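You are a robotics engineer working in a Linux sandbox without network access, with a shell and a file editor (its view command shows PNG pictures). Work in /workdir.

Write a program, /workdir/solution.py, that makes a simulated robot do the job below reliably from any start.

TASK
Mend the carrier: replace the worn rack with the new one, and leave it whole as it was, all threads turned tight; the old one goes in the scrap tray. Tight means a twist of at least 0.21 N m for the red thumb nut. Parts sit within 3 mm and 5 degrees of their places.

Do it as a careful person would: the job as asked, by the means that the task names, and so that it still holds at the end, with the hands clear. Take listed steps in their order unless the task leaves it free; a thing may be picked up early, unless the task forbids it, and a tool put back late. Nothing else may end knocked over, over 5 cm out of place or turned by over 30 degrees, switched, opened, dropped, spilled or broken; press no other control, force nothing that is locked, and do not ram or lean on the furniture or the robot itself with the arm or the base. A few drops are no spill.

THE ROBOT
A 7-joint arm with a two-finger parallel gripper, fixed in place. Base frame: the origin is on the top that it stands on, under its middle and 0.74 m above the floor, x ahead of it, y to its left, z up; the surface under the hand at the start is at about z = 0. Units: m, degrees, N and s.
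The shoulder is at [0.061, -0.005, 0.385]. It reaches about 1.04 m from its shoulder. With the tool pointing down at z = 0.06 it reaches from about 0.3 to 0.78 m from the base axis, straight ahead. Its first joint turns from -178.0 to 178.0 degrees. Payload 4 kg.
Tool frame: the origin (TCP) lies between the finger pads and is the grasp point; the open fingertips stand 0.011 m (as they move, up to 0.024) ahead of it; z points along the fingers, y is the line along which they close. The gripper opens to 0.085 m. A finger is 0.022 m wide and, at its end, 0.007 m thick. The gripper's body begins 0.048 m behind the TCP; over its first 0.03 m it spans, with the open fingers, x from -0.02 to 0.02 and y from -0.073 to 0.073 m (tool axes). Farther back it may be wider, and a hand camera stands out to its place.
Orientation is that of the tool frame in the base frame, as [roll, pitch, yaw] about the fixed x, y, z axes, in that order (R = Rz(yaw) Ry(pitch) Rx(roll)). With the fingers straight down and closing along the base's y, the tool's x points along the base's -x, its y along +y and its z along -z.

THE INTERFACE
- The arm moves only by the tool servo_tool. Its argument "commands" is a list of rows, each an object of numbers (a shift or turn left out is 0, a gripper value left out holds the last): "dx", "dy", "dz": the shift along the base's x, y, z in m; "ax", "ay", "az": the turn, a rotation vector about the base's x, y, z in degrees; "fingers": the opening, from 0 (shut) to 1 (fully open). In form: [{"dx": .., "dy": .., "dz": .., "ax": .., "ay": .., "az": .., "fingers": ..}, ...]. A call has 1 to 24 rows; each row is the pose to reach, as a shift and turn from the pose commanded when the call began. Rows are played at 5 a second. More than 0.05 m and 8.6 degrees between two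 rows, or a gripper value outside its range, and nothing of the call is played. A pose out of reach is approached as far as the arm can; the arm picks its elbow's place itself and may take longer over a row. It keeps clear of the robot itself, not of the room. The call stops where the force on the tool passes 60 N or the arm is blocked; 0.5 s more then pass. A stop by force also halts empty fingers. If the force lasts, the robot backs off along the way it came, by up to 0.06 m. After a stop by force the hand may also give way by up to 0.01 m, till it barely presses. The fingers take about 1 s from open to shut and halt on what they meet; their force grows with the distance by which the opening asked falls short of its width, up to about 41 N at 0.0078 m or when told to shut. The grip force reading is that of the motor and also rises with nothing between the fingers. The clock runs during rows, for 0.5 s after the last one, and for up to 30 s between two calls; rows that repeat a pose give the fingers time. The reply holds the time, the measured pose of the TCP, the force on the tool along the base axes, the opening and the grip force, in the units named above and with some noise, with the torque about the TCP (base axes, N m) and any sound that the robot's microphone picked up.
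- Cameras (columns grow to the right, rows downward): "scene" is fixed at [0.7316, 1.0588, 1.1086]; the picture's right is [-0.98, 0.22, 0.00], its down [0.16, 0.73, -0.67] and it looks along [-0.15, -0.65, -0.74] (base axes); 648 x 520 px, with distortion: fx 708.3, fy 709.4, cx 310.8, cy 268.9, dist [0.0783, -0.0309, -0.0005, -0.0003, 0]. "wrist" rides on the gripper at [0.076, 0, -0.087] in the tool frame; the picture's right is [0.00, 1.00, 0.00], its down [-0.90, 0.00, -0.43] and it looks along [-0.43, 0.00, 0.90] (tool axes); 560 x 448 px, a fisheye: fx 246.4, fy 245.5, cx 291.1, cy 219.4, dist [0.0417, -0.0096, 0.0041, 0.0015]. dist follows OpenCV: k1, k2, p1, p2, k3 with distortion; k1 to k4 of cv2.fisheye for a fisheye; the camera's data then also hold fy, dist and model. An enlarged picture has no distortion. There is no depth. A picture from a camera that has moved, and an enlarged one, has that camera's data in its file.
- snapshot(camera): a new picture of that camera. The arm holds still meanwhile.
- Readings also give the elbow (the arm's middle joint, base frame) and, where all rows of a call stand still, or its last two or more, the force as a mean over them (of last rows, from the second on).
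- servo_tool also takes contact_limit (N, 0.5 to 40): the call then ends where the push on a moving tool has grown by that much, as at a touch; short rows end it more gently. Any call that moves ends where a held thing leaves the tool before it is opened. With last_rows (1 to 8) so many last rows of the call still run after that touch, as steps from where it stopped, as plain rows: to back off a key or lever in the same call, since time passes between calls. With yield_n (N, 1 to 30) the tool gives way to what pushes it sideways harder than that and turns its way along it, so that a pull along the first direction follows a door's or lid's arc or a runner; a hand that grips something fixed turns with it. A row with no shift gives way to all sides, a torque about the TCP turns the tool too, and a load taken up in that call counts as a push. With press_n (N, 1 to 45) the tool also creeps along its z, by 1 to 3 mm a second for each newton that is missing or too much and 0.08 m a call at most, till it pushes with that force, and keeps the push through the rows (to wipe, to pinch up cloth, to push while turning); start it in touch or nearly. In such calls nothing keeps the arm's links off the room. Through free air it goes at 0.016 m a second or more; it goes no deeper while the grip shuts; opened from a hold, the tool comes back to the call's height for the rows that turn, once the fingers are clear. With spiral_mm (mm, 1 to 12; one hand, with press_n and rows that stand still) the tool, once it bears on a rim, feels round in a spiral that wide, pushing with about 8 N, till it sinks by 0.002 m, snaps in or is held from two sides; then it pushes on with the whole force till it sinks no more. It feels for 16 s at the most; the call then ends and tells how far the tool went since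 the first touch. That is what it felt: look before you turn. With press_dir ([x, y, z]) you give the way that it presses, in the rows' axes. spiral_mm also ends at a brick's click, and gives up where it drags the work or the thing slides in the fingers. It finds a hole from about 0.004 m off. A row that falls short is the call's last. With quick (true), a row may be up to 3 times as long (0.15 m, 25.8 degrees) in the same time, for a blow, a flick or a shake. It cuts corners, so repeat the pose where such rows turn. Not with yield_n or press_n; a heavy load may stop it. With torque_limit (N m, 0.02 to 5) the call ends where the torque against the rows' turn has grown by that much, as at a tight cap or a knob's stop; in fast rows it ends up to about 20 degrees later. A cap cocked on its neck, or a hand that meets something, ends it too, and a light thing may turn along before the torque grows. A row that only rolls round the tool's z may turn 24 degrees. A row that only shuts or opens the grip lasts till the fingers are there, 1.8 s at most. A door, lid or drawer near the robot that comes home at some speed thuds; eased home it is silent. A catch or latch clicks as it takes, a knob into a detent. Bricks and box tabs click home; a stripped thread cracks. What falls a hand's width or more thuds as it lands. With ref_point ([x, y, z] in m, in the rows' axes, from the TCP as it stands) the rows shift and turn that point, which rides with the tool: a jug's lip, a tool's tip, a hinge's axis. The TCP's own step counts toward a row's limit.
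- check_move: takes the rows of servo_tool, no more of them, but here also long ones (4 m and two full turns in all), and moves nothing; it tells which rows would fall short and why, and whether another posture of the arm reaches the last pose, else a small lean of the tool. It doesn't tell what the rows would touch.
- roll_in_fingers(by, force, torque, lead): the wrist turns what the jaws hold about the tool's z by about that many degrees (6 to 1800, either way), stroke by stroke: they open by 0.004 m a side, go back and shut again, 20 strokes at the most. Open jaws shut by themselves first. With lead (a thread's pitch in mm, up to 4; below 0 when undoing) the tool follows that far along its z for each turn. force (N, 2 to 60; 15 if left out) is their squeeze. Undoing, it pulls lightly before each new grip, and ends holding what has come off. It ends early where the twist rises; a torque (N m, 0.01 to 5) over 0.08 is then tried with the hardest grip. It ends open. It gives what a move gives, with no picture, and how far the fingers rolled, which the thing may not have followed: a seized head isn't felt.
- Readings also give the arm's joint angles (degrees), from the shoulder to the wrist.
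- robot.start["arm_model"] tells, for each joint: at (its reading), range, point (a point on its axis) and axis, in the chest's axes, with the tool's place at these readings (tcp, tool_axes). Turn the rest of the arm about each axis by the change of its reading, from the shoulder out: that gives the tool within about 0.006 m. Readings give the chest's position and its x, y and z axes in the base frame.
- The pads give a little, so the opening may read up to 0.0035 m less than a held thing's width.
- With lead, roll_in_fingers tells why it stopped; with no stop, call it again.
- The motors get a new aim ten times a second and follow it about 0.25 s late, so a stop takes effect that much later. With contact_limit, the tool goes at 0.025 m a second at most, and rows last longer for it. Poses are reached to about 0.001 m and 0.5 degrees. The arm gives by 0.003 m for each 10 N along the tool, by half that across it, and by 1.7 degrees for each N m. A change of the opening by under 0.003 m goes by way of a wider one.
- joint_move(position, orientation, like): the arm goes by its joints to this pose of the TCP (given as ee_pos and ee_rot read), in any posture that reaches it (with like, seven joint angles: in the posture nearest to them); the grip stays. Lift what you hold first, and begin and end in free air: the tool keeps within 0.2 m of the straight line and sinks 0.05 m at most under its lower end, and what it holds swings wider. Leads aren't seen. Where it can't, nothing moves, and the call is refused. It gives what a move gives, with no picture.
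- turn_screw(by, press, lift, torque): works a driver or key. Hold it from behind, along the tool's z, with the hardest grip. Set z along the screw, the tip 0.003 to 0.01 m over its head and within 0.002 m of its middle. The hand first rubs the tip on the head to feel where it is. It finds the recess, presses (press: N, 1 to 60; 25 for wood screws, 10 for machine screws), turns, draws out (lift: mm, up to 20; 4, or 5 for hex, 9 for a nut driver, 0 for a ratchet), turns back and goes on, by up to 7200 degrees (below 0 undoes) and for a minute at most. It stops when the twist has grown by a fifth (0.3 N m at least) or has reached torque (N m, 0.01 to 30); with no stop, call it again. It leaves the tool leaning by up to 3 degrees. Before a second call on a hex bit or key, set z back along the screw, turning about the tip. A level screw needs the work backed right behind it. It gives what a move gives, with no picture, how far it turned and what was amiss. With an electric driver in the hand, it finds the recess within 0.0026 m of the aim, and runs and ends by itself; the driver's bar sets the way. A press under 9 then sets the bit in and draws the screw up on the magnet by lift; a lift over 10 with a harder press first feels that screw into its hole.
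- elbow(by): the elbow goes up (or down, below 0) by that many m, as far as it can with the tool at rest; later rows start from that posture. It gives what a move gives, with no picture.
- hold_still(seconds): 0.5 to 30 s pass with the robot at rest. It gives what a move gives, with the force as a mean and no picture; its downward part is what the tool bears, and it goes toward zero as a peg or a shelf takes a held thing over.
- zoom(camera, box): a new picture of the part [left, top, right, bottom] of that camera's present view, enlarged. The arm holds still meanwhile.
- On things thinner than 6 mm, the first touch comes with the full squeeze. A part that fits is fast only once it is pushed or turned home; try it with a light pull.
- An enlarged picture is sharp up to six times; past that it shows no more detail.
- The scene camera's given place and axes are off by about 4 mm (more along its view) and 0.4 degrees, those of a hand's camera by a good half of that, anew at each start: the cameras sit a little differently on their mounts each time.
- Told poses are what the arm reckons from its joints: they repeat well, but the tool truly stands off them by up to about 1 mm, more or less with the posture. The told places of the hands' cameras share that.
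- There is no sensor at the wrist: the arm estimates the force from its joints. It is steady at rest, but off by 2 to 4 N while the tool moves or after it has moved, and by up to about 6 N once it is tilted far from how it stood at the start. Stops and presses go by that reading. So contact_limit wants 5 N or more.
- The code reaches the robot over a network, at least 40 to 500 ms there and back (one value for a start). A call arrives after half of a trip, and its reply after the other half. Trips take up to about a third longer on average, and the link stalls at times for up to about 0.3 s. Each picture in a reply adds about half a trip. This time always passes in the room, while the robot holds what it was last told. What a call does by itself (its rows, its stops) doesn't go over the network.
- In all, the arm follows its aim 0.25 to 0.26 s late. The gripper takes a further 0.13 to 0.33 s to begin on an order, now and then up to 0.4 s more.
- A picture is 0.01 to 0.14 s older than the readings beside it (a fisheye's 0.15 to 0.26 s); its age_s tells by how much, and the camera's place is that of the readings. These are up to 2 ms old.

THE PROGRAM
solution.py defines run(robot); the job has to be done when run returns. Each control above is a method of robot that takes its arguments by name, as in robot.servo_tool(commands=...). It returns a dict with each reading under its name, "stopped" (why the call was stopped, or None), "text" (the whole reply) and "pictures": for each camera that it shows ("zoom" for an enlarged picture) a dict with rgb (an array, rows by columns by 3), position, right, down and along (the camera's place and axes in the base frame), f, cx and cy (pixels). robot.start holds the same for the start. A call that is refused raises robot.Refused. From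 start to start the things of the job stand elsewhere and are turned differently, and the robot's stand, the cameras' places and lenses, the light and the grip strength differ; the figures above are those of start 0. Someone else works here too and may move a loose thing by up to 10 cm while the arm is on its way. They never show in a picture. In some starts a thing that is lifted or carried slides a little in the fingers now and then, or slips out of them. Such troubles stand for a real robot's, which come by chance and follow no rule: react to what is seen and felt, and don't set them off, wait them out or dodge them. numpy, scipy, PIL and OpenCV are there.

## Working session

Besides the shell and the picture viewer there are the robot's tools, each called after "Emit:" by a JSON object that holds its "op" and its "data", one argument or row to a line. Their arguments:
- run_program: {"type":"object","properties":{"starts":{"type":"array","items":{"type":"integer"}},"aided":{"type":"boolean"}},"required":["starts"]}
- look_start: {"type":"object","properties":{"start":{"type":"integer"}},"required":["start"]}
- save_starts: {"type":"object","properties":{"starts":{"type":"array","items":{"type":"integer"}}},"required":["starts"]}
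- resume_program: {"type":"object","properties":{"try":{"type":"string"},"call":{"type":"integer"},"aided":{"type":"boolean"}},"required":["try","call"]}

Start 0 reads:
time: 0.0
ee_pos: [0.4636, 0.2504, 0.3746]
ee_rot: [-179.9, 0.0, 180.0]
ft_force: [0.0, 0.0, 0.0]
torque: [0.0, 0.0, 0.0]
opening: 0.0851
finger_force: 0.2
joint angles: [14.9, 26.7, -26.5, 80.7, 12.0, 75.4, 138.0]
elbow: [0.2421, 0.0421, 0.762]
chest position: [-0.0001, -0.0001, 0.3847]
chest axes: [[1.0, -0.0002, 0.0], [0.0002, 1.0, 0.0], [0.0, 0.0, 1.0]]
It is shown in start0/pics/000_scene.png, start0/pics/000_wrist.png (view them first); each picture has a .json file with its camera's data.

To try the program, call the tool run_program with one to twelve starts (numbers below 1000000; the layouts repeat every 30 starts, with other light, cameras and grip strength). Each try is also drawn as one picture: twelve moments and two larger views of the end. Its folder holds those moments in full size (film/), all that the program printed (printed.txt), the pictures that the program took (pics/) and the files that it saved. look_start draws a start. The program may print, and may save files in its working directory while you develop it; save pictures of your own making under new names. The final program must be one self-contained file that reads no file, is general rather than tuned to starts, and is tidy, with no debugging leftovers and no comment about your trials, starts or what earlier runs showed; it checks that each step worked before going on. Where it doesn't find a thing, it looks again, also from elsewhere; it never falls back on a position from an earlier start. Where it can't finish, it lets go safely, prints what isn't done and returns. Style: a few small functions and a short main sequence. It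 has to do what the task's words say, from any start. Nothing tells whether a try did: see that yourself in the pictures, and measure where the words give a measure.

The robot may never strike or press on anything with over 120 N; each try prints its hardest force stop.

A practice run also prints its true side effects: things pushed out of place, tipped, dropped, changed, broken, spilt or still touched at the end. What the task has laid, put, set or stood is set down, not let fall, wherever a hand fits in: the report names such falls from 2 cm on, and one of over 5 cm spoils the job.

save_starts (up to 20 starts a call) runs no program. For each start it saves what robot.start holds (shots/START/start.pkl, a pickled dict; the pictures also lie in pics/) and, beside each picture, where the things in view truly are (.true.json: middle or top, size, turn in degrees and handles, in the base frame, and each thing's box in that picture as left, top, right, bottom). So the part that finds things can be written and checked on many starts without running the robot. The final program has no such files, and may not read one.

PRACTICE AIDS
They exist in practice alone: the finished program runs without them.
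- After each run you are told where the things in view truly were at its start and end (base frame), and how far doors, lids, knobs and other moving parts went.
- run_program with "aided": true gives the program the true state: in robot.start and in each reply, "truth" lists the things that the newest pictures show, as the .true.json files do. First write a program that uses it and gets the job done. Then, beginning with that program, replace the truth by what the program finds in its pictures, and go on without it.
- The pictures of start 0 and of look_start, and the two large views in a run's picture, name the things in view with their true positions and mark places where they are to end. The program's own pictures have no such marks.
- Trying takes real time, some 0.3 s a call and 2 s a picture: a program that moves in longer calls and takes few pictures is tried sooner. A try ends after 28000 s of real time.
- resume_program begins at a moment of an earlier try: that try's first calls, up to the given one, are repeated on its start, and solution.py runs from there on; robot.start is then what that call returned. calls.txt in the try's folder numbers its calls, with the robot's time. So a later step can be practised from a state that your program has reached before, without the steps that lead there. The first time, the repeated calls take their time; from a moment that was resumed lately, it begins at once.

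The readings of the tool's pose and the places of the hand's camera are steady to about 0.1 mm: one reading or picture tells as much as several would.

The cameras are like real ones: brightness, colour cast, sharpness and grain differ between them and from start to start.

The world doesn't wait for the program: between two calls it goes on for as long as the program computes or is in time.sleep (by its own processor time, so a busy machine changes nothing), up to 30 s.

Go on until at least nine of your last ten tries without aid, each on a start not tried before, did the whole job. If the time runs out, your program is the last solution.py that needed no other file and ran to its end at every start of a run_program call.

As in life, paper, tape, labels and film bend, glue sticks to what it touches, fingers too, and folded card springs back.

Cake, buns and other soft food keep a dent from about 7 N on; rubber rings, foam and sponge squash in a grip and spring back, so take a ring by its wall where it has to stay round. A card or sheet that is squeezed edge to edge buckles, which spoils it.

```bash
cd /workdir; ls -laR . | head -50; cat start0/pics/*.json; nproc; python3 -c "import cv2, numpy, scipy; print(cv2.__version__, numpy.__version__, scipy.__version__)"
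```

```text
.:
total 16
drwxr-xr-x  4 agent agent 4096 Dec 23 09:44 .
drwxr-xr-x 22 root  root  4096 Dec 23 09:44 ..
drwxr-xr-x  2 agent agent 4096 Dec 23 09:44 pics
drwxr-xr-x  3 agent agent 4096 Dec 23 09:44 start0

./pics:
total 8
drwxr-xr-x 2 agent agent 4096 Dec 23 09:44 .
drwxr-xr-x 4 agent agent 4096 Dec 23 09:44 ..

./start0:
total 12
drwxr-xr-x 3 agent agent 4096 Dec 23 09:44 .
drwxr-xr-x 4 agent agent 4096 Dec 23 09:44 ..
drwxr-xr-x 2 agent agent 4096 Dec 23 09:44 pics

./start0/pics:
total 768
drwxr-xr-x 2 agent agent   4096 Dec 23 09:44 .
drwxr-xr-x 3 agent agent   4096 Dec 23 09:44 ..
-rw-r--r-- 1 agent agent    278 Jan  1  1970 000_scene.json
-rw-r--r-- 1 agent agent 399773 Jan  1  1970 000_scene.png
-rw-r--r-- 1 agent agent    271 Jan  1  1970 000_wrist.json
-rw-r--r-- 1 agent agent 365350 Jan  1  1970 000_wrist.png
{"position": [0.7316, 1.0588, 1.1086], "right": [-0.9757, 0.2191, 0.0], "down": [0.1632, 0.7266, -0.6674], "along": [-0.1462, -0.6511, -0.7447], "f": 708.3, "cx": 310.8, "cy": 268.9, "fy": 709.4, "dist": [0.0783, -0.0309, -0.0005, -0.0003, 0], "model": "radial", "age_s": 0.091}{"position": [0.3883, 0.2504, 0.461], "right": [-0.0002, 1.0, -0.0013], "down": [0.9025, 0.0008, 0.4307], "along": [0.4307, -0.001, -0.9025], "f": 246.4, "cx": 291.1, "cy": 219.4, "fy": 245.5, "dist": [0.0417, -0.0096, 0.0041, 0.0015], "model": "fisheye", "age_s": 0.209}2
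4.12.0 2.3.5 1.16.1
```

View /workdir/start0/pics/000_scene.png

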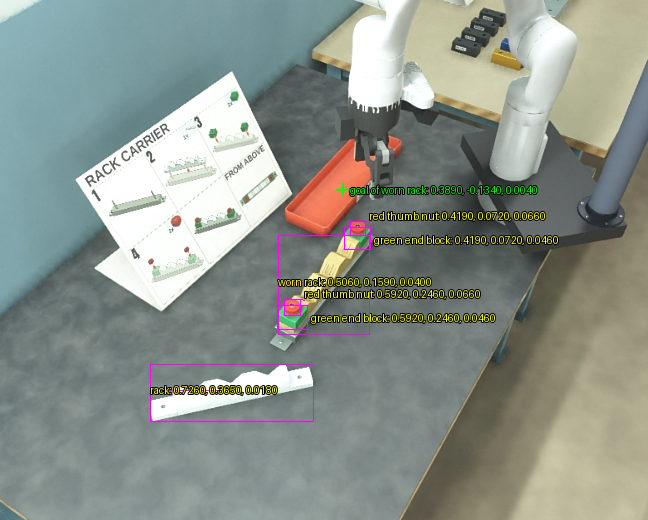

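View /workdir/start0/pics/000_wrist.png

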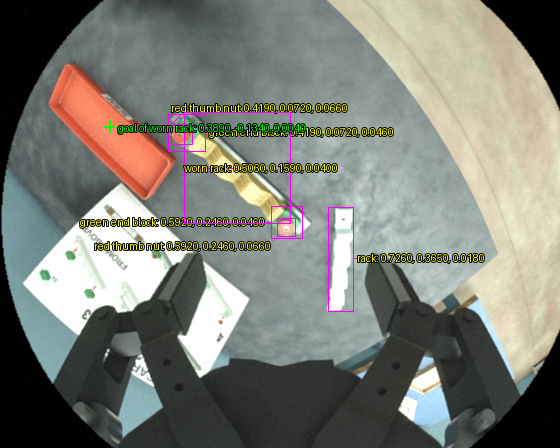

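Emit:
{"op": "save_starts", "data": {
  "starts": [0,1,2,3,4,5,6,7,8,9,10,11,12,13,14,15,16,17,18,19]
}}

```text
shots/0: start.pkl, pics/000_scene.true.json, pics/000_wrist.true.json
shots/1: start.pkl, pics/000_scene.true.json, pics/000_wrist.true.json
shots/2: start.pkl, pics/000_scene.true.json, pics/000_wrist.true.json
shots/3: start.pkl, pics/000_scene.true.json, pics/000_wrist.true.json
shots/4: start.pkl, pics/000_scene.true.json, pics/000_wrist.true.json
shots/5: start.pkl, pics/000_scene.true.json, pics/000_wrist.true.json
shots/6: start.pkl, pics/000_scene.true.json, pics/000_wrist.true.json
shots/7: start.pkl, pics/000_scene.true.json, pics/000_wrist.true.json
shots/8: start.pkl, pics/000_scene.true.json, pics/000_wrist.true.json
shots/9: start.pkl, pics/000_scene.true.json, pics/000_wrist.true.json
shots/10: start.pkl, pics/000_scene.true.json, pics/000_wrist.true.json
shots/11: start.pkl, pics/000_scene.true.json, pics/000_wrist.true.json
shots/12: start.pkl, pics/000_scene.true.json, pics/000_wrist.true.json
shots/13: start.pkl, pics/000_scene.true.json, pics/000_wrist.true.json
shots/14: start.pkl, pics/000_scene.true.json, pics/000_wrist.true.json
shots/15: start.pkl, pics/000_scene.true.json, pics/000_wrist.true.json
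shots/16: start.pkl, pics/000_scene.true.json, pics/000_wrist.true.json
shots/17: start.pkl, pics/000_scene.true.json, pics/000_wrist.true.json
shots/18: start.pkl, pics/000_scene.true.json, pics/000_wrist.true.json
shots/19: start.pkl, pics/000_scene.true.json, pics/000_wrist.true.json
```

```bash
cd /workdir; ls -R shots | head -40; cat shots/0/pics/*.true.json
```

```text
shots:
0
1
10
11
12
13
14
15
16
17
18
19
2
3
4
5
6
7
8
9

shots/0:
pics
start.pkl

shots/0/pics:
000_scene.json
000_scene.png
000_scene.true.json
000_wrist.json
000_wrist.png
000_wrist.true.json

shots/1:
pics
start.pkl

shots/1/pics:
000_scene.json
{"time_s": 0.0, "things": [{"name": "rack", "centre": [0.726, 0.365, 0.018], "size": [0.288, 0.034, 0.036], "yaw": 1.0, "tilt": 0, "foot_top_z": [0.0, 0.036], "box": [150, 364, 313, 421]}, {"name": "green end block", "centre": [0.592, 0.246, 0.046], "size": [0.042, 0.042, 0.024], "yaw": -135.0, "tilt": 0, "foot_top_z": [0.034, 0.058], "box": [277, 305, 307, 329]}, {"name": "green end block", "centre": [0.419, 0.072, 0.046], "size": [0.042, 0.042, 0.024], "yaw": -135.0, "tilt": 0, "foot_top_z": [0.034, 0.058], "box": [344, 227, 370, 249]}, {"name": "red thumb nut", "centre": [0.592, 0.246, 0.066], "size": [0.03, 0.03, 0.016], "yaw": -135.0, "tilt": 0, "foot_top_z": [0.058, 0.074], "box": [284, 299, 300, 315]}, {"name": "red thumb nut", "centre": [0.419, 0.072, 0.066], "size": [0.03, 0.03, 0.016], "yaw": -135.0, "tilt": 0, "foot_top_z": [0.058, 0.074], "box": [350, 221, 365, 235]}, {"name": "worn rack", "centre": [0.506, 0.159, 0.04], "size": [0.288, 0.034, 0.036], "yaw": -135.0, "tilt": 0, "foot_top_z": [0.022, 0.058], "box": [278, 235, 369, 334]}, {"name": "mend scrap", "top": [0.389, -0.134, 0.004], "size": [0.344, 0.104], "yaw": -135.0}]}{"time_s": 0.0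, "things": [{"name": "rack", "centre": [0.726, 0.365, 0.018], "size": [0.288, 0.034, 0.036], "yaw": 1.0, "tilt": 0, "foot_top_z": [0.0, 0.036], "box": [328, 207, 353, 311]}, {"name": "green end block", "centre": [0.592, 0.246, 0.046], "size": [0.042, 0.042, 0.024], "yaw": -135.0, "tilt": 0, "foot_top_z": [0.034, 0.058], "box": [271, 206, 302, 238]}, {"name": "green end block", "centre": [0.419, 0.072, 0.046], "size": [0.042, 0.042, 0.024], "yaw": -135.0, "tilt": 0, "foot_top_z": [0.034, 0.058], "box": [168, 114, 205, 151]}, {"name": "red thumb nut", "centre": [0.592, 0.246, 0.066], "size": [0.03, 0.03, 0.016], "yaw": -135.0, "tilt": 0, "foot_top_z": [0.058, 0.074], "box": [277, 218, 295, 236]}, {"name": "red thumb nut", "centre": [0.419, 0.072, 0.066], "size": [0.03, 0.03, 0.016], "yaw": -135.0, "tilt": 0, "foot_top_z": [0.058, 0.074], "box": [171, 124, 192, 144]}, {"name": "worn rack", "centre": [0.506, 0.159, 0.04], "size": [0.288, 0.034, 0.036], "yaw": -135.0, "tilt": 0, "foot_top_z": [0.022, 0.058], "box": [184, 112, 290, 223]}, {"name": "mend scrap", "top": [0.389, -0.134, 0.004], "size": [0.344, 0.104], "yaw": -135.0}]}
```

Emit:
{"op": "save_starts", "data": {
  "starts": [20,21,22,23,24,25,26,27,28,29,30,31,32,33,34,35,36,37,38,39]
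}}

```text
shots/20: start.pkl, pics/000_scene.true.json, pics/000_wrist.true.json
shots/21: start.pkl, pics/000_scene.true.json, pics/000_wrist.true.json
shots/22: start.pkl, pics/000_scene.true.json, pics/000_wrist.true.json
shots/23: start.pkl, pics/000_scene.true.json, pics/000_wrist.true.json
shots/24: start.pkl, pics/000_scene.true.json, pics/000_wrist.true.json
shots/25: start.pkl, pics/000_scene.true.json, pics/000_wrist.true.json
shots/26: start.pkl, pics/000_scene.true.json, pics/000_wrist.true.json
shots/27: start.pkl, pics/000_scene.true.json, pics/000_wrist.true.json
shots/28: start.pkl, pics/000_scene.true.json, pics/000_wrist.true.json
shots/29: start.pkl, pics/000_scene.true.json, pics/000_wrist.true.json
shots/30: start.pkl, pics/000_scene.true.json, pics/000_wrist.true.json
shots/31: start.pkl, pics/000_scene.true.json, pics/000_wrist.true.json
shots/32: start.pkl, pics/000_scene.true.json, pics/000_wrist.true.json
shots/33: start.pkl, pics/000_scene.true.json, pics/000_wrist.true.json
shots/34: start.pkl, pics/000_scene.true.json, pics/000_wrist.true.json
shots/35: start.pkl, pics/000_scene.true.json, pics/000_wrist.true.json
shots/36: start.pkl, pics/000_scene.true.json, pics/000_wrist.true.json
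shots/37: start.pkl, pics/000_scene.true.json, pics/000_wrist.true.json
shots/38: start.pkl, pics/000_scene.true.json, pics/000_wrist.true.json
shots/39: start.pkl, pics/000_scene.true.json, pics/000_wrist.true.json
```

```bash
cd /workdir; cat > show.py <<'E'
import json,pickle,sys,numpy as np
for s in range(40):
    try: st=pickle.load(open(f'shots/{s}/start.pkl','rb'))
    except Exception as e: continue
    T={}
    for c in ['scene','wrist']:
        t=json.load(open(f'shots/{s}/pics/000_{c}.true.json'))['things']
        if c=='scene' or len(t)>len(T): T=t
    print(s,st['ee_pos'],st['ee_rot'],np.round(st['pictures']['scene']['position'],2))
    for t in T: print('    ',t['name'],t.get('centre',t.get('top')),t['size'],t['yaw'],t.get('tilt'))
E
python3 show.py | head -120; python3 -c "
import pickle
st=pickle.load(open('shots/0/start.pkl','rb'))
for k,v in st.items():
    if k!='pictures': print(k,v)
for k,v in st['pictures'].items(): print(k,{a:(b if a!='rgb' else b.shape) for a,b in v.items()})
"
```

```text
0 [0.4636, 0.2504, 0.3746] [-179.9, 0.0, 180.0] [0.73 1.06 1.11]
     rack [0.726, 0.365, 0.018] [0.288, 0.034, 0.036] 1.0 0
     green end block [0.592, 0.246, 0.046] [0.042, 0.042, 0.024] -135.0 0
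     green end block [0.419, 0.072, 0.046] [0.042, 0.042, 0.024] -135.0 0
     red thumb nut [0.592, 0.246, 0.066] [0.03, 0.03, 0.016] -135.0 0
     red thumb nut [0.419, 0.072, 0.066] [0.03, 0.03, 0.016] -135.0 0
     worn rack [0.506, 0.159, 0.04] [0.288, 0.034, 0.036] -135.0 0
     mend scrap [0.389, -0.134, 0.004] [0.344, 0.104] -135.0 None
1 [0.4521, -0.0566, 0.3526] [179.9, 0.0, 179.7] [0.74 1.06 1.1 ]
     rack [0.625, 0.456, 0.018] [0.288, 0.034, 0.036] -65.0 0
     green end block [0.486, 0.281, 0.046] [0.042, 0.042, 0.024] -135.0 0
     green end block [0.313, 0.108, 0.046] [0.042, 0.042, 0.024] -135.0 0
     red thumb nut [0.486, 0.281, 0.066] [0.03, 0.03, 0.016] -135.0 0
     red thumb nut [0.313, 0.108, 0.066] [0.03, 0.03, 0.016] -135.0 0
     worn rack [0.4, 0.194, 0.04] [0.288, 0.034, 0.036] -135.0 0
     mend scrap [0.283, -0.099, 0.004] [0.344, 0.104] -135.0 None
     leaflet [0.56, -0.098, 0.133] [0.42, 0.193, 0.265] -139.0 0
     scrap tray [0.283, -0.099, 0.018] [0.35, 0.11, 0.035] -135.0 0
2 [0.3562, 0.4104, 0.3026] [180.0, 0.0, 180.0] [0.52 0.8  0.81]
     rack [0.64, 0.216, 0.018] [0.288, 0.034, 0.036] 37.0 0
     green end block [0.522, 0.316, 0.046] [0.042, 0.042, 0.024] -135.0 0
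     green end block [0.348, 0.143, 0.046] [0.042, 0.042, 0.024] -135.0 0
     red thumb nut [0.522, 0.316, 0.066] [0.03, 0.03, 0.016] -135.0 0
     red thumb nut [0.348, 0.143, 0.066] [0.03, 0.03, 0.016] -135.0 0
     worn rack [0.435, 0.23, 0.04] [0.288, 0.034, 0.036] -135.0 0
     mend scrap [0.318, -0.064, 0.004] [0.344, 0.104] -135.0 None
3 [0.2735, 0.3493, 0.2836] [-180.0, 0.0, 180.0] [0.74 0.98 0.76]
     rack [0.791, 0.361, 0.018] [0.288, 0.034, 0.036] -134.0 0
     green end block [0.592, 0.316, 0.046] [0.042, 0.042, 0.024] -135.0 0
     green end block [0.419, 0.143, 0.046] [0.042, 0.042, 0.024] -135.0 0
     red thumb nut [0.592, 0.316, 0.066] [0.03, 0.03, 0.016] -135.0 0
     red thumb nut [0.419, 0.143, 0.066] [0.03, 0.03, 0.016] -135.0 0
     worn rack [0.506, 0.23, 0.04] [0.288, 0.034, 0.036] -135.0 0
     mend scrap [0.389, -0.064, 0.004] [0.344, 0.104] -135.0 None
4 [0.4456, 0.1837, 0.3737] [180.0, 0.1, -179.8] [0.72 0.76 0.79]
     rack [0.621, 0.371, 0.018] [0.288, 0.034, 0.036] -23.0 0
     green end block [0.486, 0.281, 0.046] [0.042, 0.042, 0.024] -135.0 0
     green end block [0.313, 0.108, 0.046] [0.042, 0.042, 0.024] -135.0 0
     red thumb nut [0.486, 0.281, 0.066] [0.03, 0.03, 0.016] -135.0 0
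     red thumb nut [0.313, 0.108, 0.066] [0.03, 0.03, 0.016] -135.0 0
     worn rack [0.4, 0.194, 0.04] [0.288, 0.034, 0.036] -135.0 0
     mend scrap [0.283, -0.099, 0.004] [0.344, 0.104] -135.0 None
     leaflet [0.626, -0.058, 0.133] [0.42, 0.193, 0.265] -146.0 0
5 [0.5607, -0.0969, 0.271] [180.0, 0.0, 180.0] [0.47 0.81 0.85]
     rack [0.427, 0.388, 0.018] [0.288, 0.034, 0.036] -114.0 0
     green end block [0.592, 0.316, 0.046] [0.042, 0.042, 0.024] -135.0 0
     green end block [0.419, 0.143, 0.046] [0.042, 0.042, 0.024] -135.0 0
     red thumb nut [0.592, 0.316, 0.066] [0.03, 0.03, 0.016] -135.0 0
     red thumb nut [0.419, 0.143, 0.066] [0.03, 0.03, 0.016] -135.0 0
     worn rack [0.506, 0.23, 0.04] [0.288, 0.034, 0.036] -135.0 0
     mend scrap [0.389, -0.064, 0.004] [0.344, 0.104] -135.0 None
     leaflet [0.753, 0.035, 0.133] [0.42, 0.193, 0.265] -132.0 0
     scrap tray [0.389, -0.064, 0.018] [0.35, 0.11, 0.035] -135.0 0
6 [0.2774, 0.3704, 0.3603] [-180.0, 0.0, 180.0] [0.62 1.2  1.  ]
     rack [0.707, 0.309, 0.018] [0.288, 0.034, 0.036] -129.0 0
     green end block [0.486, 0.281, 0.046] [0.042, 0.042, 0.024] -135.0 0
     green end block [0.313, 0.108, 0.046] [0.042, 0.042, 0.024] -135.0 0
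     red thumb nut [0.486, 0.281, 0.066] [0.03, 0.03, 0.016] -135.0 0
     red thumb nut [0.313, 0.108, 0.066] [0.03, 0.03, 0.016] -135.0 0
     worn rack [0.4, 0.194, 0.04] [0.288, 0.034, 0.036] -135.0 0
     mend scrap [0.283, -0.099, 0.004] [0.344, 0.104] -135.0 None
7 [0.5384, 0.0731, 0.2932] [180.0, 0.0, -180.0] [ 1.19 -0.06  0.67]
     rack [0.102, 0.431, 0.018] [0.288, 0.034, 0.036] -79.0 0
     green end block [0.308, 0.245, 0.046] [0.042, 0.042, 0.024] 0.0 0
     green end block [0.553, 0.245, 0.046] [0.042, 0.042, 0.024] 0.0 0
     red thumb nut [0.308, 0.245, 0.066] [0.03, 0.03, 0.016] 0.0 0
     red thumb nut [0.553, 0.245, 0.066] [0.03, 0.03, 0.016] 0.0 0
     worn rack [0.43, 0.245, 0.04] [0.288, 0.034, 0.036] 0.0 0
     mend scrap [0.72, 0.37, 0.004] [0.344, 0.104] 0.0 None
8 [0.4593, 0.0185, 0.346] [-179.8, 0.1, 179.9] [1.14 0.03 0.82]
     rack [0.119, 0.361, 0.018] [0.288, 0.034, 0.036] 164.0 0
     green end block [0.308, 0.245, 0.046] [0.042, 0.042, 0.024] 0.0 0
     green end block [0.553, 0.245, 0.046] [0.042, 0.042, 0.024] 0.0 0
     red thumb nut [0.308, 0.245, 0.066] [0.03, 0.03, 0.016] 0.0 0
     red thumb nut [0.553, 0.245, 0.066] [0.03, 0.03, 0.016] 0.0 0
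     worn rack [0.43, 0.245, 0.04] [0.288, 0.034, 0.036] 0.0 0
     mend scrap [0.72, 0.37, 0.004] [0.344, 0.104] 0.0 None
9 [0.5434, 0.0065, 0.2701] [-180.0, 0.1, 179.9] [0.51 0.75 0.85]
     rack [0.723, 0.197, 0.018] [0.288, 0.034, 0.036] -142.0 0
     green end block [0.592, 0.246, 0.046] [0.042, 0.042, 0.024] -135.0 0
     green end block [0.419, 0.072, 0.046] [0.042, 0.042, 0.024] -135.0 0
     red thumb nut [0.592, 0.246, 0.066] [0.03, 0.03, 0.016] -135.0 0
     red thumb nut [0.419, 0.072, 0.066] [0.03, 0.03, 0.016] -135.0 0
     worn rack [0.506, 0.159, 0.04] [0.288, 0.034, 0.036] -135.0 0
     mend scrap [0.389, -0.134, 0.004] [0.344, 0.104] -135.0 None
     leaflet [0.751, -0.059, 0.133] [0.42, 0.193, 0.265] -125.0 0
     scrap tray [0.389, -0.134, 0.018] [0.35, 0.11, 0.035] -135.0 0
10 [0.5039, 0.0656, 0.3374] [-180.0, 0.0, -179.9] [ 1.11 -0.27  0.69]
     rack [0.078, 0.346, 0.018] [0.288, 0.034, 0.036] 177.0 0
     green end block [0.307, 0.245, 0.046] [0.042, 0.042, 0.024] 0.0 0
     green end block [0.552, 0.245, 0.046] [0.042, 0.042, 0.024] 0.0 0
     red thumb nut [0.307, 0.245, 0.066] [0.03, 0.03, 0.016] 0.0 0
     red thumb nut [0.552, 0.245, 0.066] [0.03, 0.03, 0.016] 0.0 0
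     worn rack [0.43, 0.245, 0.04] [0.288, 0.034, 0.036] 0.0 0
     mend scrap [0.72, 0.37, 0.004] [0.344, 0.104] 0.0 None
11 [0.5264, -0.1365, 0.2846] [180.0, 0.1, 180.0] [0.65 0.87 0.79]
     rack [0.667, 0.345, 0.018] [0.288, 0.034, 0.036] 60.0 0
     green end block [0.486, 0.21, 0.046] [0.042, 0.042, 0.024] -135.0 0
     green end block [0.313, 0.037, 0.046] [0.042, 0.042, 0.024] -135.0 0
     red thumb nut [0.486, 0.21, 0.066] [0.03, 0.03, 0.016] -135.0 0
     red thumb nut [0.313, 0.037, 0.066] [0.03, 0.03, 0.016] -135.0 0
     worn rack [0.4, 0.124, 0.04] [0.288, 0.034, 0.036] -135.0 0
     mend scrap [0.283, -0.17, 0.004] [0.344, 0.104] -135.0 None
     leaflet [0.648, -0.053, 0.133] [0.42, 0.193, 0.265] -133.0 0
     scrap tray [0.283, -0.17, 0.018] [0.35, 0.11, 0.035] -135.0 0
12 [0.288, 0.3883, 0.3696] [-180.0, 0.0, 180.0] [0.56 0.69 0.8 ]
     rack [0.54, 0.153, 0.018] [0.288, 0.034, 0.036] -122.0 0
     green end block [0.486, 0.281, 0.046] [0.042, 0.042, 0.024] -135.0 0
     green end block [0.313, 0.108, 0.046] [0.042, 0.042, 0.024] -135.0 0
     red thumb nut [0.486, 0.281, 0.066] [0.03, 0.03, 0.016] -135.0 0
     red thumb nut [0.313, 0.108, 0.066] [0.03, 0.03, 0.016] -135.0 0
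     worn rack [0.4, 0.194, 0.04] [0.288, 0.034, 0.036] -135.0 0
     mend scrap [0.283, -0.099, 0.004] [0.344, 0.104] -135.0 None
13 [0.429, 0.1408, 0.2931] [180.0, 0.0, -180.0] [0.9  1.01 0.89]
     rack [0.622, 0.175, 0.018] [0.288, 0.034, 0.036] -114.0 0
     green end block [0.592, 0.316, 0.046] [0.042, 0.042, 0.024] -135.0 0
     green end block [0.419, 0.143, 0.046] [0.042, 0.042, 0.024] -135.0 0
     red thumb nut [0.592, 0.316, 0.066] [0.03, 0.03, 0.016] -135.0 0
     red thumb nut [0.419, 0.143, 0.066] [0.03, 0.03, 0.016] -135.0 0
     worn rack [0.506, 0.23, 0.04] [0.288, 0.034, 0.036] -135.0 0
stopped None
text time: 0.0
ee_pos: [0.4636, 0.2504, 0.3746]
ee_rot: [-179.9, 0.0, 180.0]
ft_force: [0.0, 0.0, 0.0]
torque: [0.0, 0.0, 0.0]
opening: 0.0851
finger_force: 0.2
joint angles: [14.9, 26.7, -26.5, 80.7, 12.0, 75.4, 138.0]
elbow: [0.2421, 0.0421, 0.762]
chest position: [-0.0001, -0.0001, 0.3847]
chest axes: [[1.0, -0.0002, 0.0], [0.0002, 1.0, 0.0], [0.0, 0.0, 1.0]]
time 0.0
ee_pos [0.4636, 0.2504, 0.3746]
ee_rot [-179.9, 0.0, 180.0]
ft_force [0.0, 0.0, 0.0]
torque [0.0, 0.0, 0.0]
opening 0.0851
finger_force 0.2
joint angles [14.9, 26.7, -26.5, 80.7, 12.0, 75.4, 138.0]
elbow [0.2421, 0.0421, 0.762]
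chest position [-0.0001, -0.0001, 0.3847]
chest axes [[1.0, -0.0002, 0.0], [0.0002, 1.0, 0.0], [0.0, 0.0, 1.0]]
arm_model {'at': [14.95, 26.66, -26.5, 80.71, 12.03, 75.41, 137.99], 'range': [[-175.0, 175.0], [-126.0, 126.0], [-175.0, 175.0], [2.0, 145.0], [-175.0, 175.0], [-117.0, 117.0], [-175.0, 175.0]], 'point': [[0.06, 0.0, -0.1283], [0.0614, -0.0052, 0.0], [0.1542, 0.013, 0.188], [0.2415, 0.0422, 0.3773], [0.3875, 0.1821, 0.3261], [0.4635, 0.2508, 0.2994], [0.4635, 0.2507, 0.1319]], 'axis': [[0.0, 0.0, 1.0], [-0.2579, 0.9662, 0.0], [-0.4336, -0.1157, -0.8937], [-0.6161, 0.7618, 0.2003], [-0.719, -0.6477, 0.2521], [-0.6696, 0.7427, -0.0014], [-0.0008, 0.0012, 1.0]], 'slides': [False, False, False, False, False, False, False], 'tcp': [0.4636, 0.2506, -0.0101], 'tool_axes': [[-1.0, -0.0005, -0.0008], [-0.0005, 1.0, -0.0012], [0.0008, -0.0012, -1.0]]}
scene {'position': array([0.7316, 1.0588, 1.1086]), 'right': array([-0.9757,  0.2191,  0.    ]), 'down': array([ 0.1632,  0.7266, -0.6674]), 'along': array([-0.1462, -0.6511, -0.7447]), 'f': 708.3, 'cx': 310.8, 'cy': 268.9, 'fy': 709.4, 'dist': array([ 0.0783, -0.0309, -0.0005, -0.0003,  0.    ]), 'model': 'radial', 'age_s': 0.091, 'rgb': (520, 648, 3)}
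wrist {'position': array([0.3883, 0.2504, 0.461 ]), 'right': array([-2.0e-04,  1.0e+00, -1.3e-03]), 'down': array([9.025e-01, 8.000e-04, 4.307e-01]), 'along': array([ 0.4307, -0.001 , -0.9025]), 'f': 246.4, 'cx': 291.1, 'cy': 219.4, 'fy': 245.5, 'dist': array([ 0.0417, -0.0096,  0.0041,  0.0015]), 'model': 'fisheye', 'age_s': 0.209, 'rgb': (448, 560, 3)}Traceback (most recent call last):
  File "/workdir/show.py", line 10, in <module>
    for t in T: print('    ',t['name'],t.get('centre',t.get('top')),t['size'],t['yaw'],t.get('tilt'))
                ~~~~~^^^^^^^^^^^^^^^^^^^^^^^^^^^^^^^^^^^^^^^^^^^^^^^^^^^^^^^^^^^^^^^^^^^^^^^^^^^^^^^^
BrokenPipeError: [Errno 32] Broken pipe
```

```bash
cd /workdir; mkdir -p dev; mv show.py dev/; cat > dev/show2.py <<'E'
import json,pickle,sys,numpy as np,cv2
ims=[];ws=[]
for s in range(40):
    st=pickle.load(open(f'shots/{s}/start.pkl','rb'))
    T={}
    for c in ['scene','wrist']:
        for t in json.load(open(f'shots/{s}/pics/000_{c}.true.json'))['things']:
            T[(t['name'],tuple(t.get('centre',t.get('top'))))]=t
    o=f"{s:2d} ee{st['ee_pos']} cam{np.round(st['pictures']['scene']['position'],2)} "
    for (n,p),t in T.items():
        if n in('rack','worn rack','mend scrap','leaflet'): o+=f" | {n} {p[0]:.3f},{p[1]:.3f} {t['yaw']:.0f}"
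        elif n not in ('green end block','red thumb nut','scrap tray'): o+=f' ??{n} {p}'
    print(o)
    im=st['pictures']['scene']['rgb'][:,:,::-1].copy(); cv2.putText(im,str(s),(10,30),0,1,(0,0,255),2); ims.append(cv2.resize(im,(648,520)))
    im=st['pictures']['wrist']['rgb'][:,:,::-1].copy(); cv2.putText(im,str(s),(10,30),0,1,(0,0,255),2); ws.append(cv2.resize(im,(560,448)))
for k in range(0,30,6):
    cv2.imwrite(f'dev/m{k}.png',np.vstack([np.hstack(ims[k+i*3:k+i*3+3]) for i in range(2)]))
    cv2.imwrite(f'dev/w{k}.png',np.vstack([np.hstack(ws[k+i*3:k+i*3+3]) for i in range(2)]))
E
python3 dev/show2.py
```

```text
 0 ee[0.4636, 0.2504, 0.3746] cam[0.73 1.06 1.11]  | rack 0.726,0.365 1 | worn rack 0.506,0.159 -135 | mend scrap 0.389,-0.134 -135
 1 ee[0.4521, -0.0566, 0.3526] cam[0.74 1.06 1.1 ]  | rack 0.625,0.456 -65 | worn rack 0.400,0.194 -135 | mend scrap 0.283,-0.099 -135 | leaflet 0.560,-0.098 -139
 2 ee[0.3562, 0.4104, 0.3026] cam[0.52 0.8  0.81]  | rack 0.640,0.216 37 | worn rack 0.435,0.230 -135 | mend scrap 0.318,-0.064 -135
 3 ee[0.2735, 0.3493, 0.2836] cam[0.74 0.98 0.76]  | rack 0.791,0.361 -134 | worn rack 0.506,0.230 -135 | mend scrap 0.389,-0.064 -135
 4 ee[0.4456, 0.1837, 0.3737] cam[0.72 0.76 0.79]  | rack 0.621,0.371 -23 | worn rack 0.400,0.194 -135 | mend scrap 0.283,-0.099 -135 | leaflet 0.626,-0.058 -146
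 5 ee[0.5607, -0.0969, 0.271] cam[0.47 0.81 0.85]  | rack 0.427,0.388 -114 | worn rack 0.506,0.230 -135 | mend scrap 0.389,-0.064 -135 | leaflet 0.753,0.035 -132
 6 ee[0.2774, 0.3704, 0.3603] cam[0.62 1.2  1.  ]  | rack 0.707,0.309 -129 | worn rack 0.400,0.194 -135 | mend scrap 0.283,-0.099 -135
 7 ee[0.5384, 0.0731, 0.2932] cam[ 1.19 -0.06  0.67]  | rack 0.102,0.431 -79 | worn rack 0.430,0.245 0 | mend scrap 0.720,0.370 0
 8 ee[0.4593, 0.0185, 0.346] cam[1.14 0.03 0.82]  | rack 0.119,0.361 164 | worn rack 0.430,0.245 0 | mend scrap 0.720,0.370 0
 9 ee[0.5434, 0.0065, 0.2701] cam[0.51 0.75 0.85]  | rack 0.723,0.197 -142 | worn rack 0.506,0.159 -135 | mend scrap 0.389,-0.134 -135 | leaflet 0.751,-0.059 -125
10 ee[0.5039, 0.0656, 0.3374] cam[ 1.11 -0.27  0.69]  | rack 0.078,0.346 177 | worn rack 0.430,0.245 0 | mend scrap 0.720,0.370 0
11 ee[0.5264, -0.1365, 0.2846] cam[0.65 0.87 0.79]  | rack 0.667,0.345 60 | worn rack 0.400,0.124 -135 | mend scrap 0.283,-0.170 -135 | leaflet 0.648,-0.053 -133
12 ee[0.288, 0.3883, 0.3696] cam[0.56 0.69 0.8 ]  | rack 0.540,0.153 -122 | worn rack 0.400,0.194 -135 | mend scrap 0.283,-0.099 -135
13 ee[0.429, 0.1408, 0.2931] cam[0.9  1.01 0.89]  | rack 0.622,0.175 -114 | worn rack 0.506,0.230 -135 | mend scrap 0.389,-0.064 -135 | leaflet 0.676,-0.039 -137
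14 ee[0.4929, 0.1159, 0.2999] cam[0.75 0.73 0.84]  | rack 0.806,0.280 -65 | worn rack 0.541,0.194 -135 | mend scrap 0.424,-0.099 -135 | leaflet 0.753,-0.103 -133
15 ee[0.4597, 0.0134, 0.3547] cam[ 1.07 -0.01  0.88]  | rack 0.049,0.349 86 | worn rack 0.430,0.245 0 | mend scrap 0.720,0.370 0
16 ee[0.535, -0.131, 0.3233] cam[0.55 1.18 0.82]  | rack 0.656,0.282 -23 | worn rack 0.400,0.124 -135 | mend scrap 0.283,-0.170 -135 | leaflet 0.661,-0.110 -127
17 ee[0.5238, -0.206, 0.3199] cam[0.58 0.76 0.87]  | rack 0.655,0.429 114 | worn rack 0.506,0.230 -135 | mend scrap 0.389,-0.064 -135 | leaflet 0.683,-0.030 -133
18 ee[0.2684, 0.3505, 0.3525] cam[ 1.35 -0.47  0.85]  | rack 0.055,0.285 46 | worn rack 0.430,0.245 0 | mend scrap 0.720,0.370 0 | leaflet 0.359,0.580 -3
19 ee[0.5422, 0.0494, 0.2774] cam[-0.06  0.04  0.98]  | rack 0.115,0.450 39 | worn rack 0.430,0.245 0 | mend scrap 0.720,0.370 0
20 ee[0.4964, 0.1207, 0.3418] cam[ 1.14 -0.15  0.74]  | rack 0.040,0.437 -26 | worn rack 0.430,0.245 0 | mend scrap 0.720,0.370 0
21 ee[0.3223, 0.3988, 0.3577] cam[0.38 0.7  0.94]  | rack 0.616,0.423 137 | worn rack 0.435,0.159 -135 | mend scrap 0.318,-0.134 -135
22 ee[0.5312, -0.1186, 0.3741] cam[0.88 0.84 0.71]  | rack 0.734,0.427 151 | worn rack 0.435,0.230 -135 | mend scrap 0.318,-0.064 -135 | leaflet 0.728,0.027 -137
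23 ee[0.5329, -0.1077, 0.3155] cam[0.45 0.84 0.63]  | rack 0.576,0.150 38 | worn rack 0.400,0.194 -135 | mend scrap 0.283,-0.099 -135 | leaflet 0.591,-0.110 -130
24 ee[0.5401, -0.0531, 0.3602] cam[0.61 0.97 1.2 ]  | rack 0.732,0.347 -70 | worn rack 0.435,0.159 -135 | mend scrap 0.318,-0.134 -135 | leaflet 0.592,-0.110 -137
25 ee[0.315, 0.3352, 0.3643] cam[0.55 0.82 1.16]  | rack 0.634,0.132 54 | worn rack 0.506,0.159 -135 | mend scrap 0.389,-0.134 -135
26 ee[0.3971, 0.3714, 0.3327] cam[0.56 0.85 0.83]  | rack 0.525,0.472 -57 | worn rack 0.400,0.194 -135 | mend scrap 0.283,-0.099 -135
27 ee[0.3516, 0.2963, 0.3583] cam[ 1.01 -0.15  0.9 ]  | rack 0.023,0.385 -26 | worn rack 0.430,0.245 0 | mend scrap 0.720,0.370 0 | leaflet 0.419,0.574 4
28 ee[0.4061, 0.3308, 0.301] cam[0.55 1.18 1.47]  | rack 0.593,0.358 145 | worn rack 0.400,0.194 -135 | mend scrap 0.283,-0.099 -135
29 ee[0.4487, 0.3467, 0.2655] cam[0.71 1.05 0.71]  | rack 0.696,0.478 63 | worn rack 0.470,0.194 -135 | mend scrap 0.354,-0.099 -135
30 ee[0.4233, 0.3018, 0.3271] cam[0.7  0.93 1.23]  | rack 0.726,0.365 1 | worn rack 0.506,0.159 -135 | mend scrap 0.389,-0.134 -135
31 ee[0.4803, 0.2541, 0.3388] cam[0.41 0.85 0.89]  | rack 0.625,0.456 -65 | worn rack 0.400,0.194 -135 | mend scrap 0.283,-0.099 -135 | leaflet 0.560,-0.098 -139
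32 ee[0.3335, 0.3163, 0.3515] cam[0.7  0.81 0.73]  | rack 0.640,0.216 37 | worn rack 0.435,0.230 -135 | mend scrap 0.318,-0.064 -135
33 ee[0.4748, 0.2647, 0.3403] cam[0.82 1.09 1.14]  | rack 0.791,0.361 -134 | worn rack 0.506,0.230 -135 | mend scrap 0.389,-0.064 -135
34 ee[0.5051, 0.1999, 0.3098] cam[0.87 0.75 0.69]  | rack 0.621,0.371 -23 | worn rack 0.400,0.194 -135 | mend scrap 0.283,-0.099 -135 | leaflet 0.626,-0.058 -146
35 ee[0.2092, 0.3633, 0.2842] cam[0.76 0.81 0.75]  | rack 0.427,0.388 -114 | worn rack 0.506,0.230 -135 | mend scrap 0.389,-0.064 -135
36 ee[0.5146, 0.1738, 0.3223] cam[0.6  1.28 0.9 ]  | rack 0.707,0.309 -129 | worn rack 0.400,0.194 -135 | mend scrap 0.283,-0.099 -135 | leaflet 0.689,-0.022 -130
37 ee[0.5208, 0.156, 0.296] cam[1.11 0.   0.81]  | rack 0.102,0.431 -79 | worn rack 0.430,0.245 0 | mend scrap 0.720,0.370 0 | leaflet 0.491,0.547 -3
38 ee[0.4485, 0.1121, 0.3026] cam[ 1.05 -0.01  0.91]  | rack 0.119,0.361 164 | worn rack 0.430,0.245 0 | mend scrap 0.720,0.370 0
39 ee[0.5326, -0.1077, 0.2791] cam[0.51 1.23 0.79]  | rack 0.723,0.197 -142 | worn rack 0.506,0.159 -135 | mend scrap 0.389,-0.134 -135 | leaflet 0.751,-0.059 -125
```

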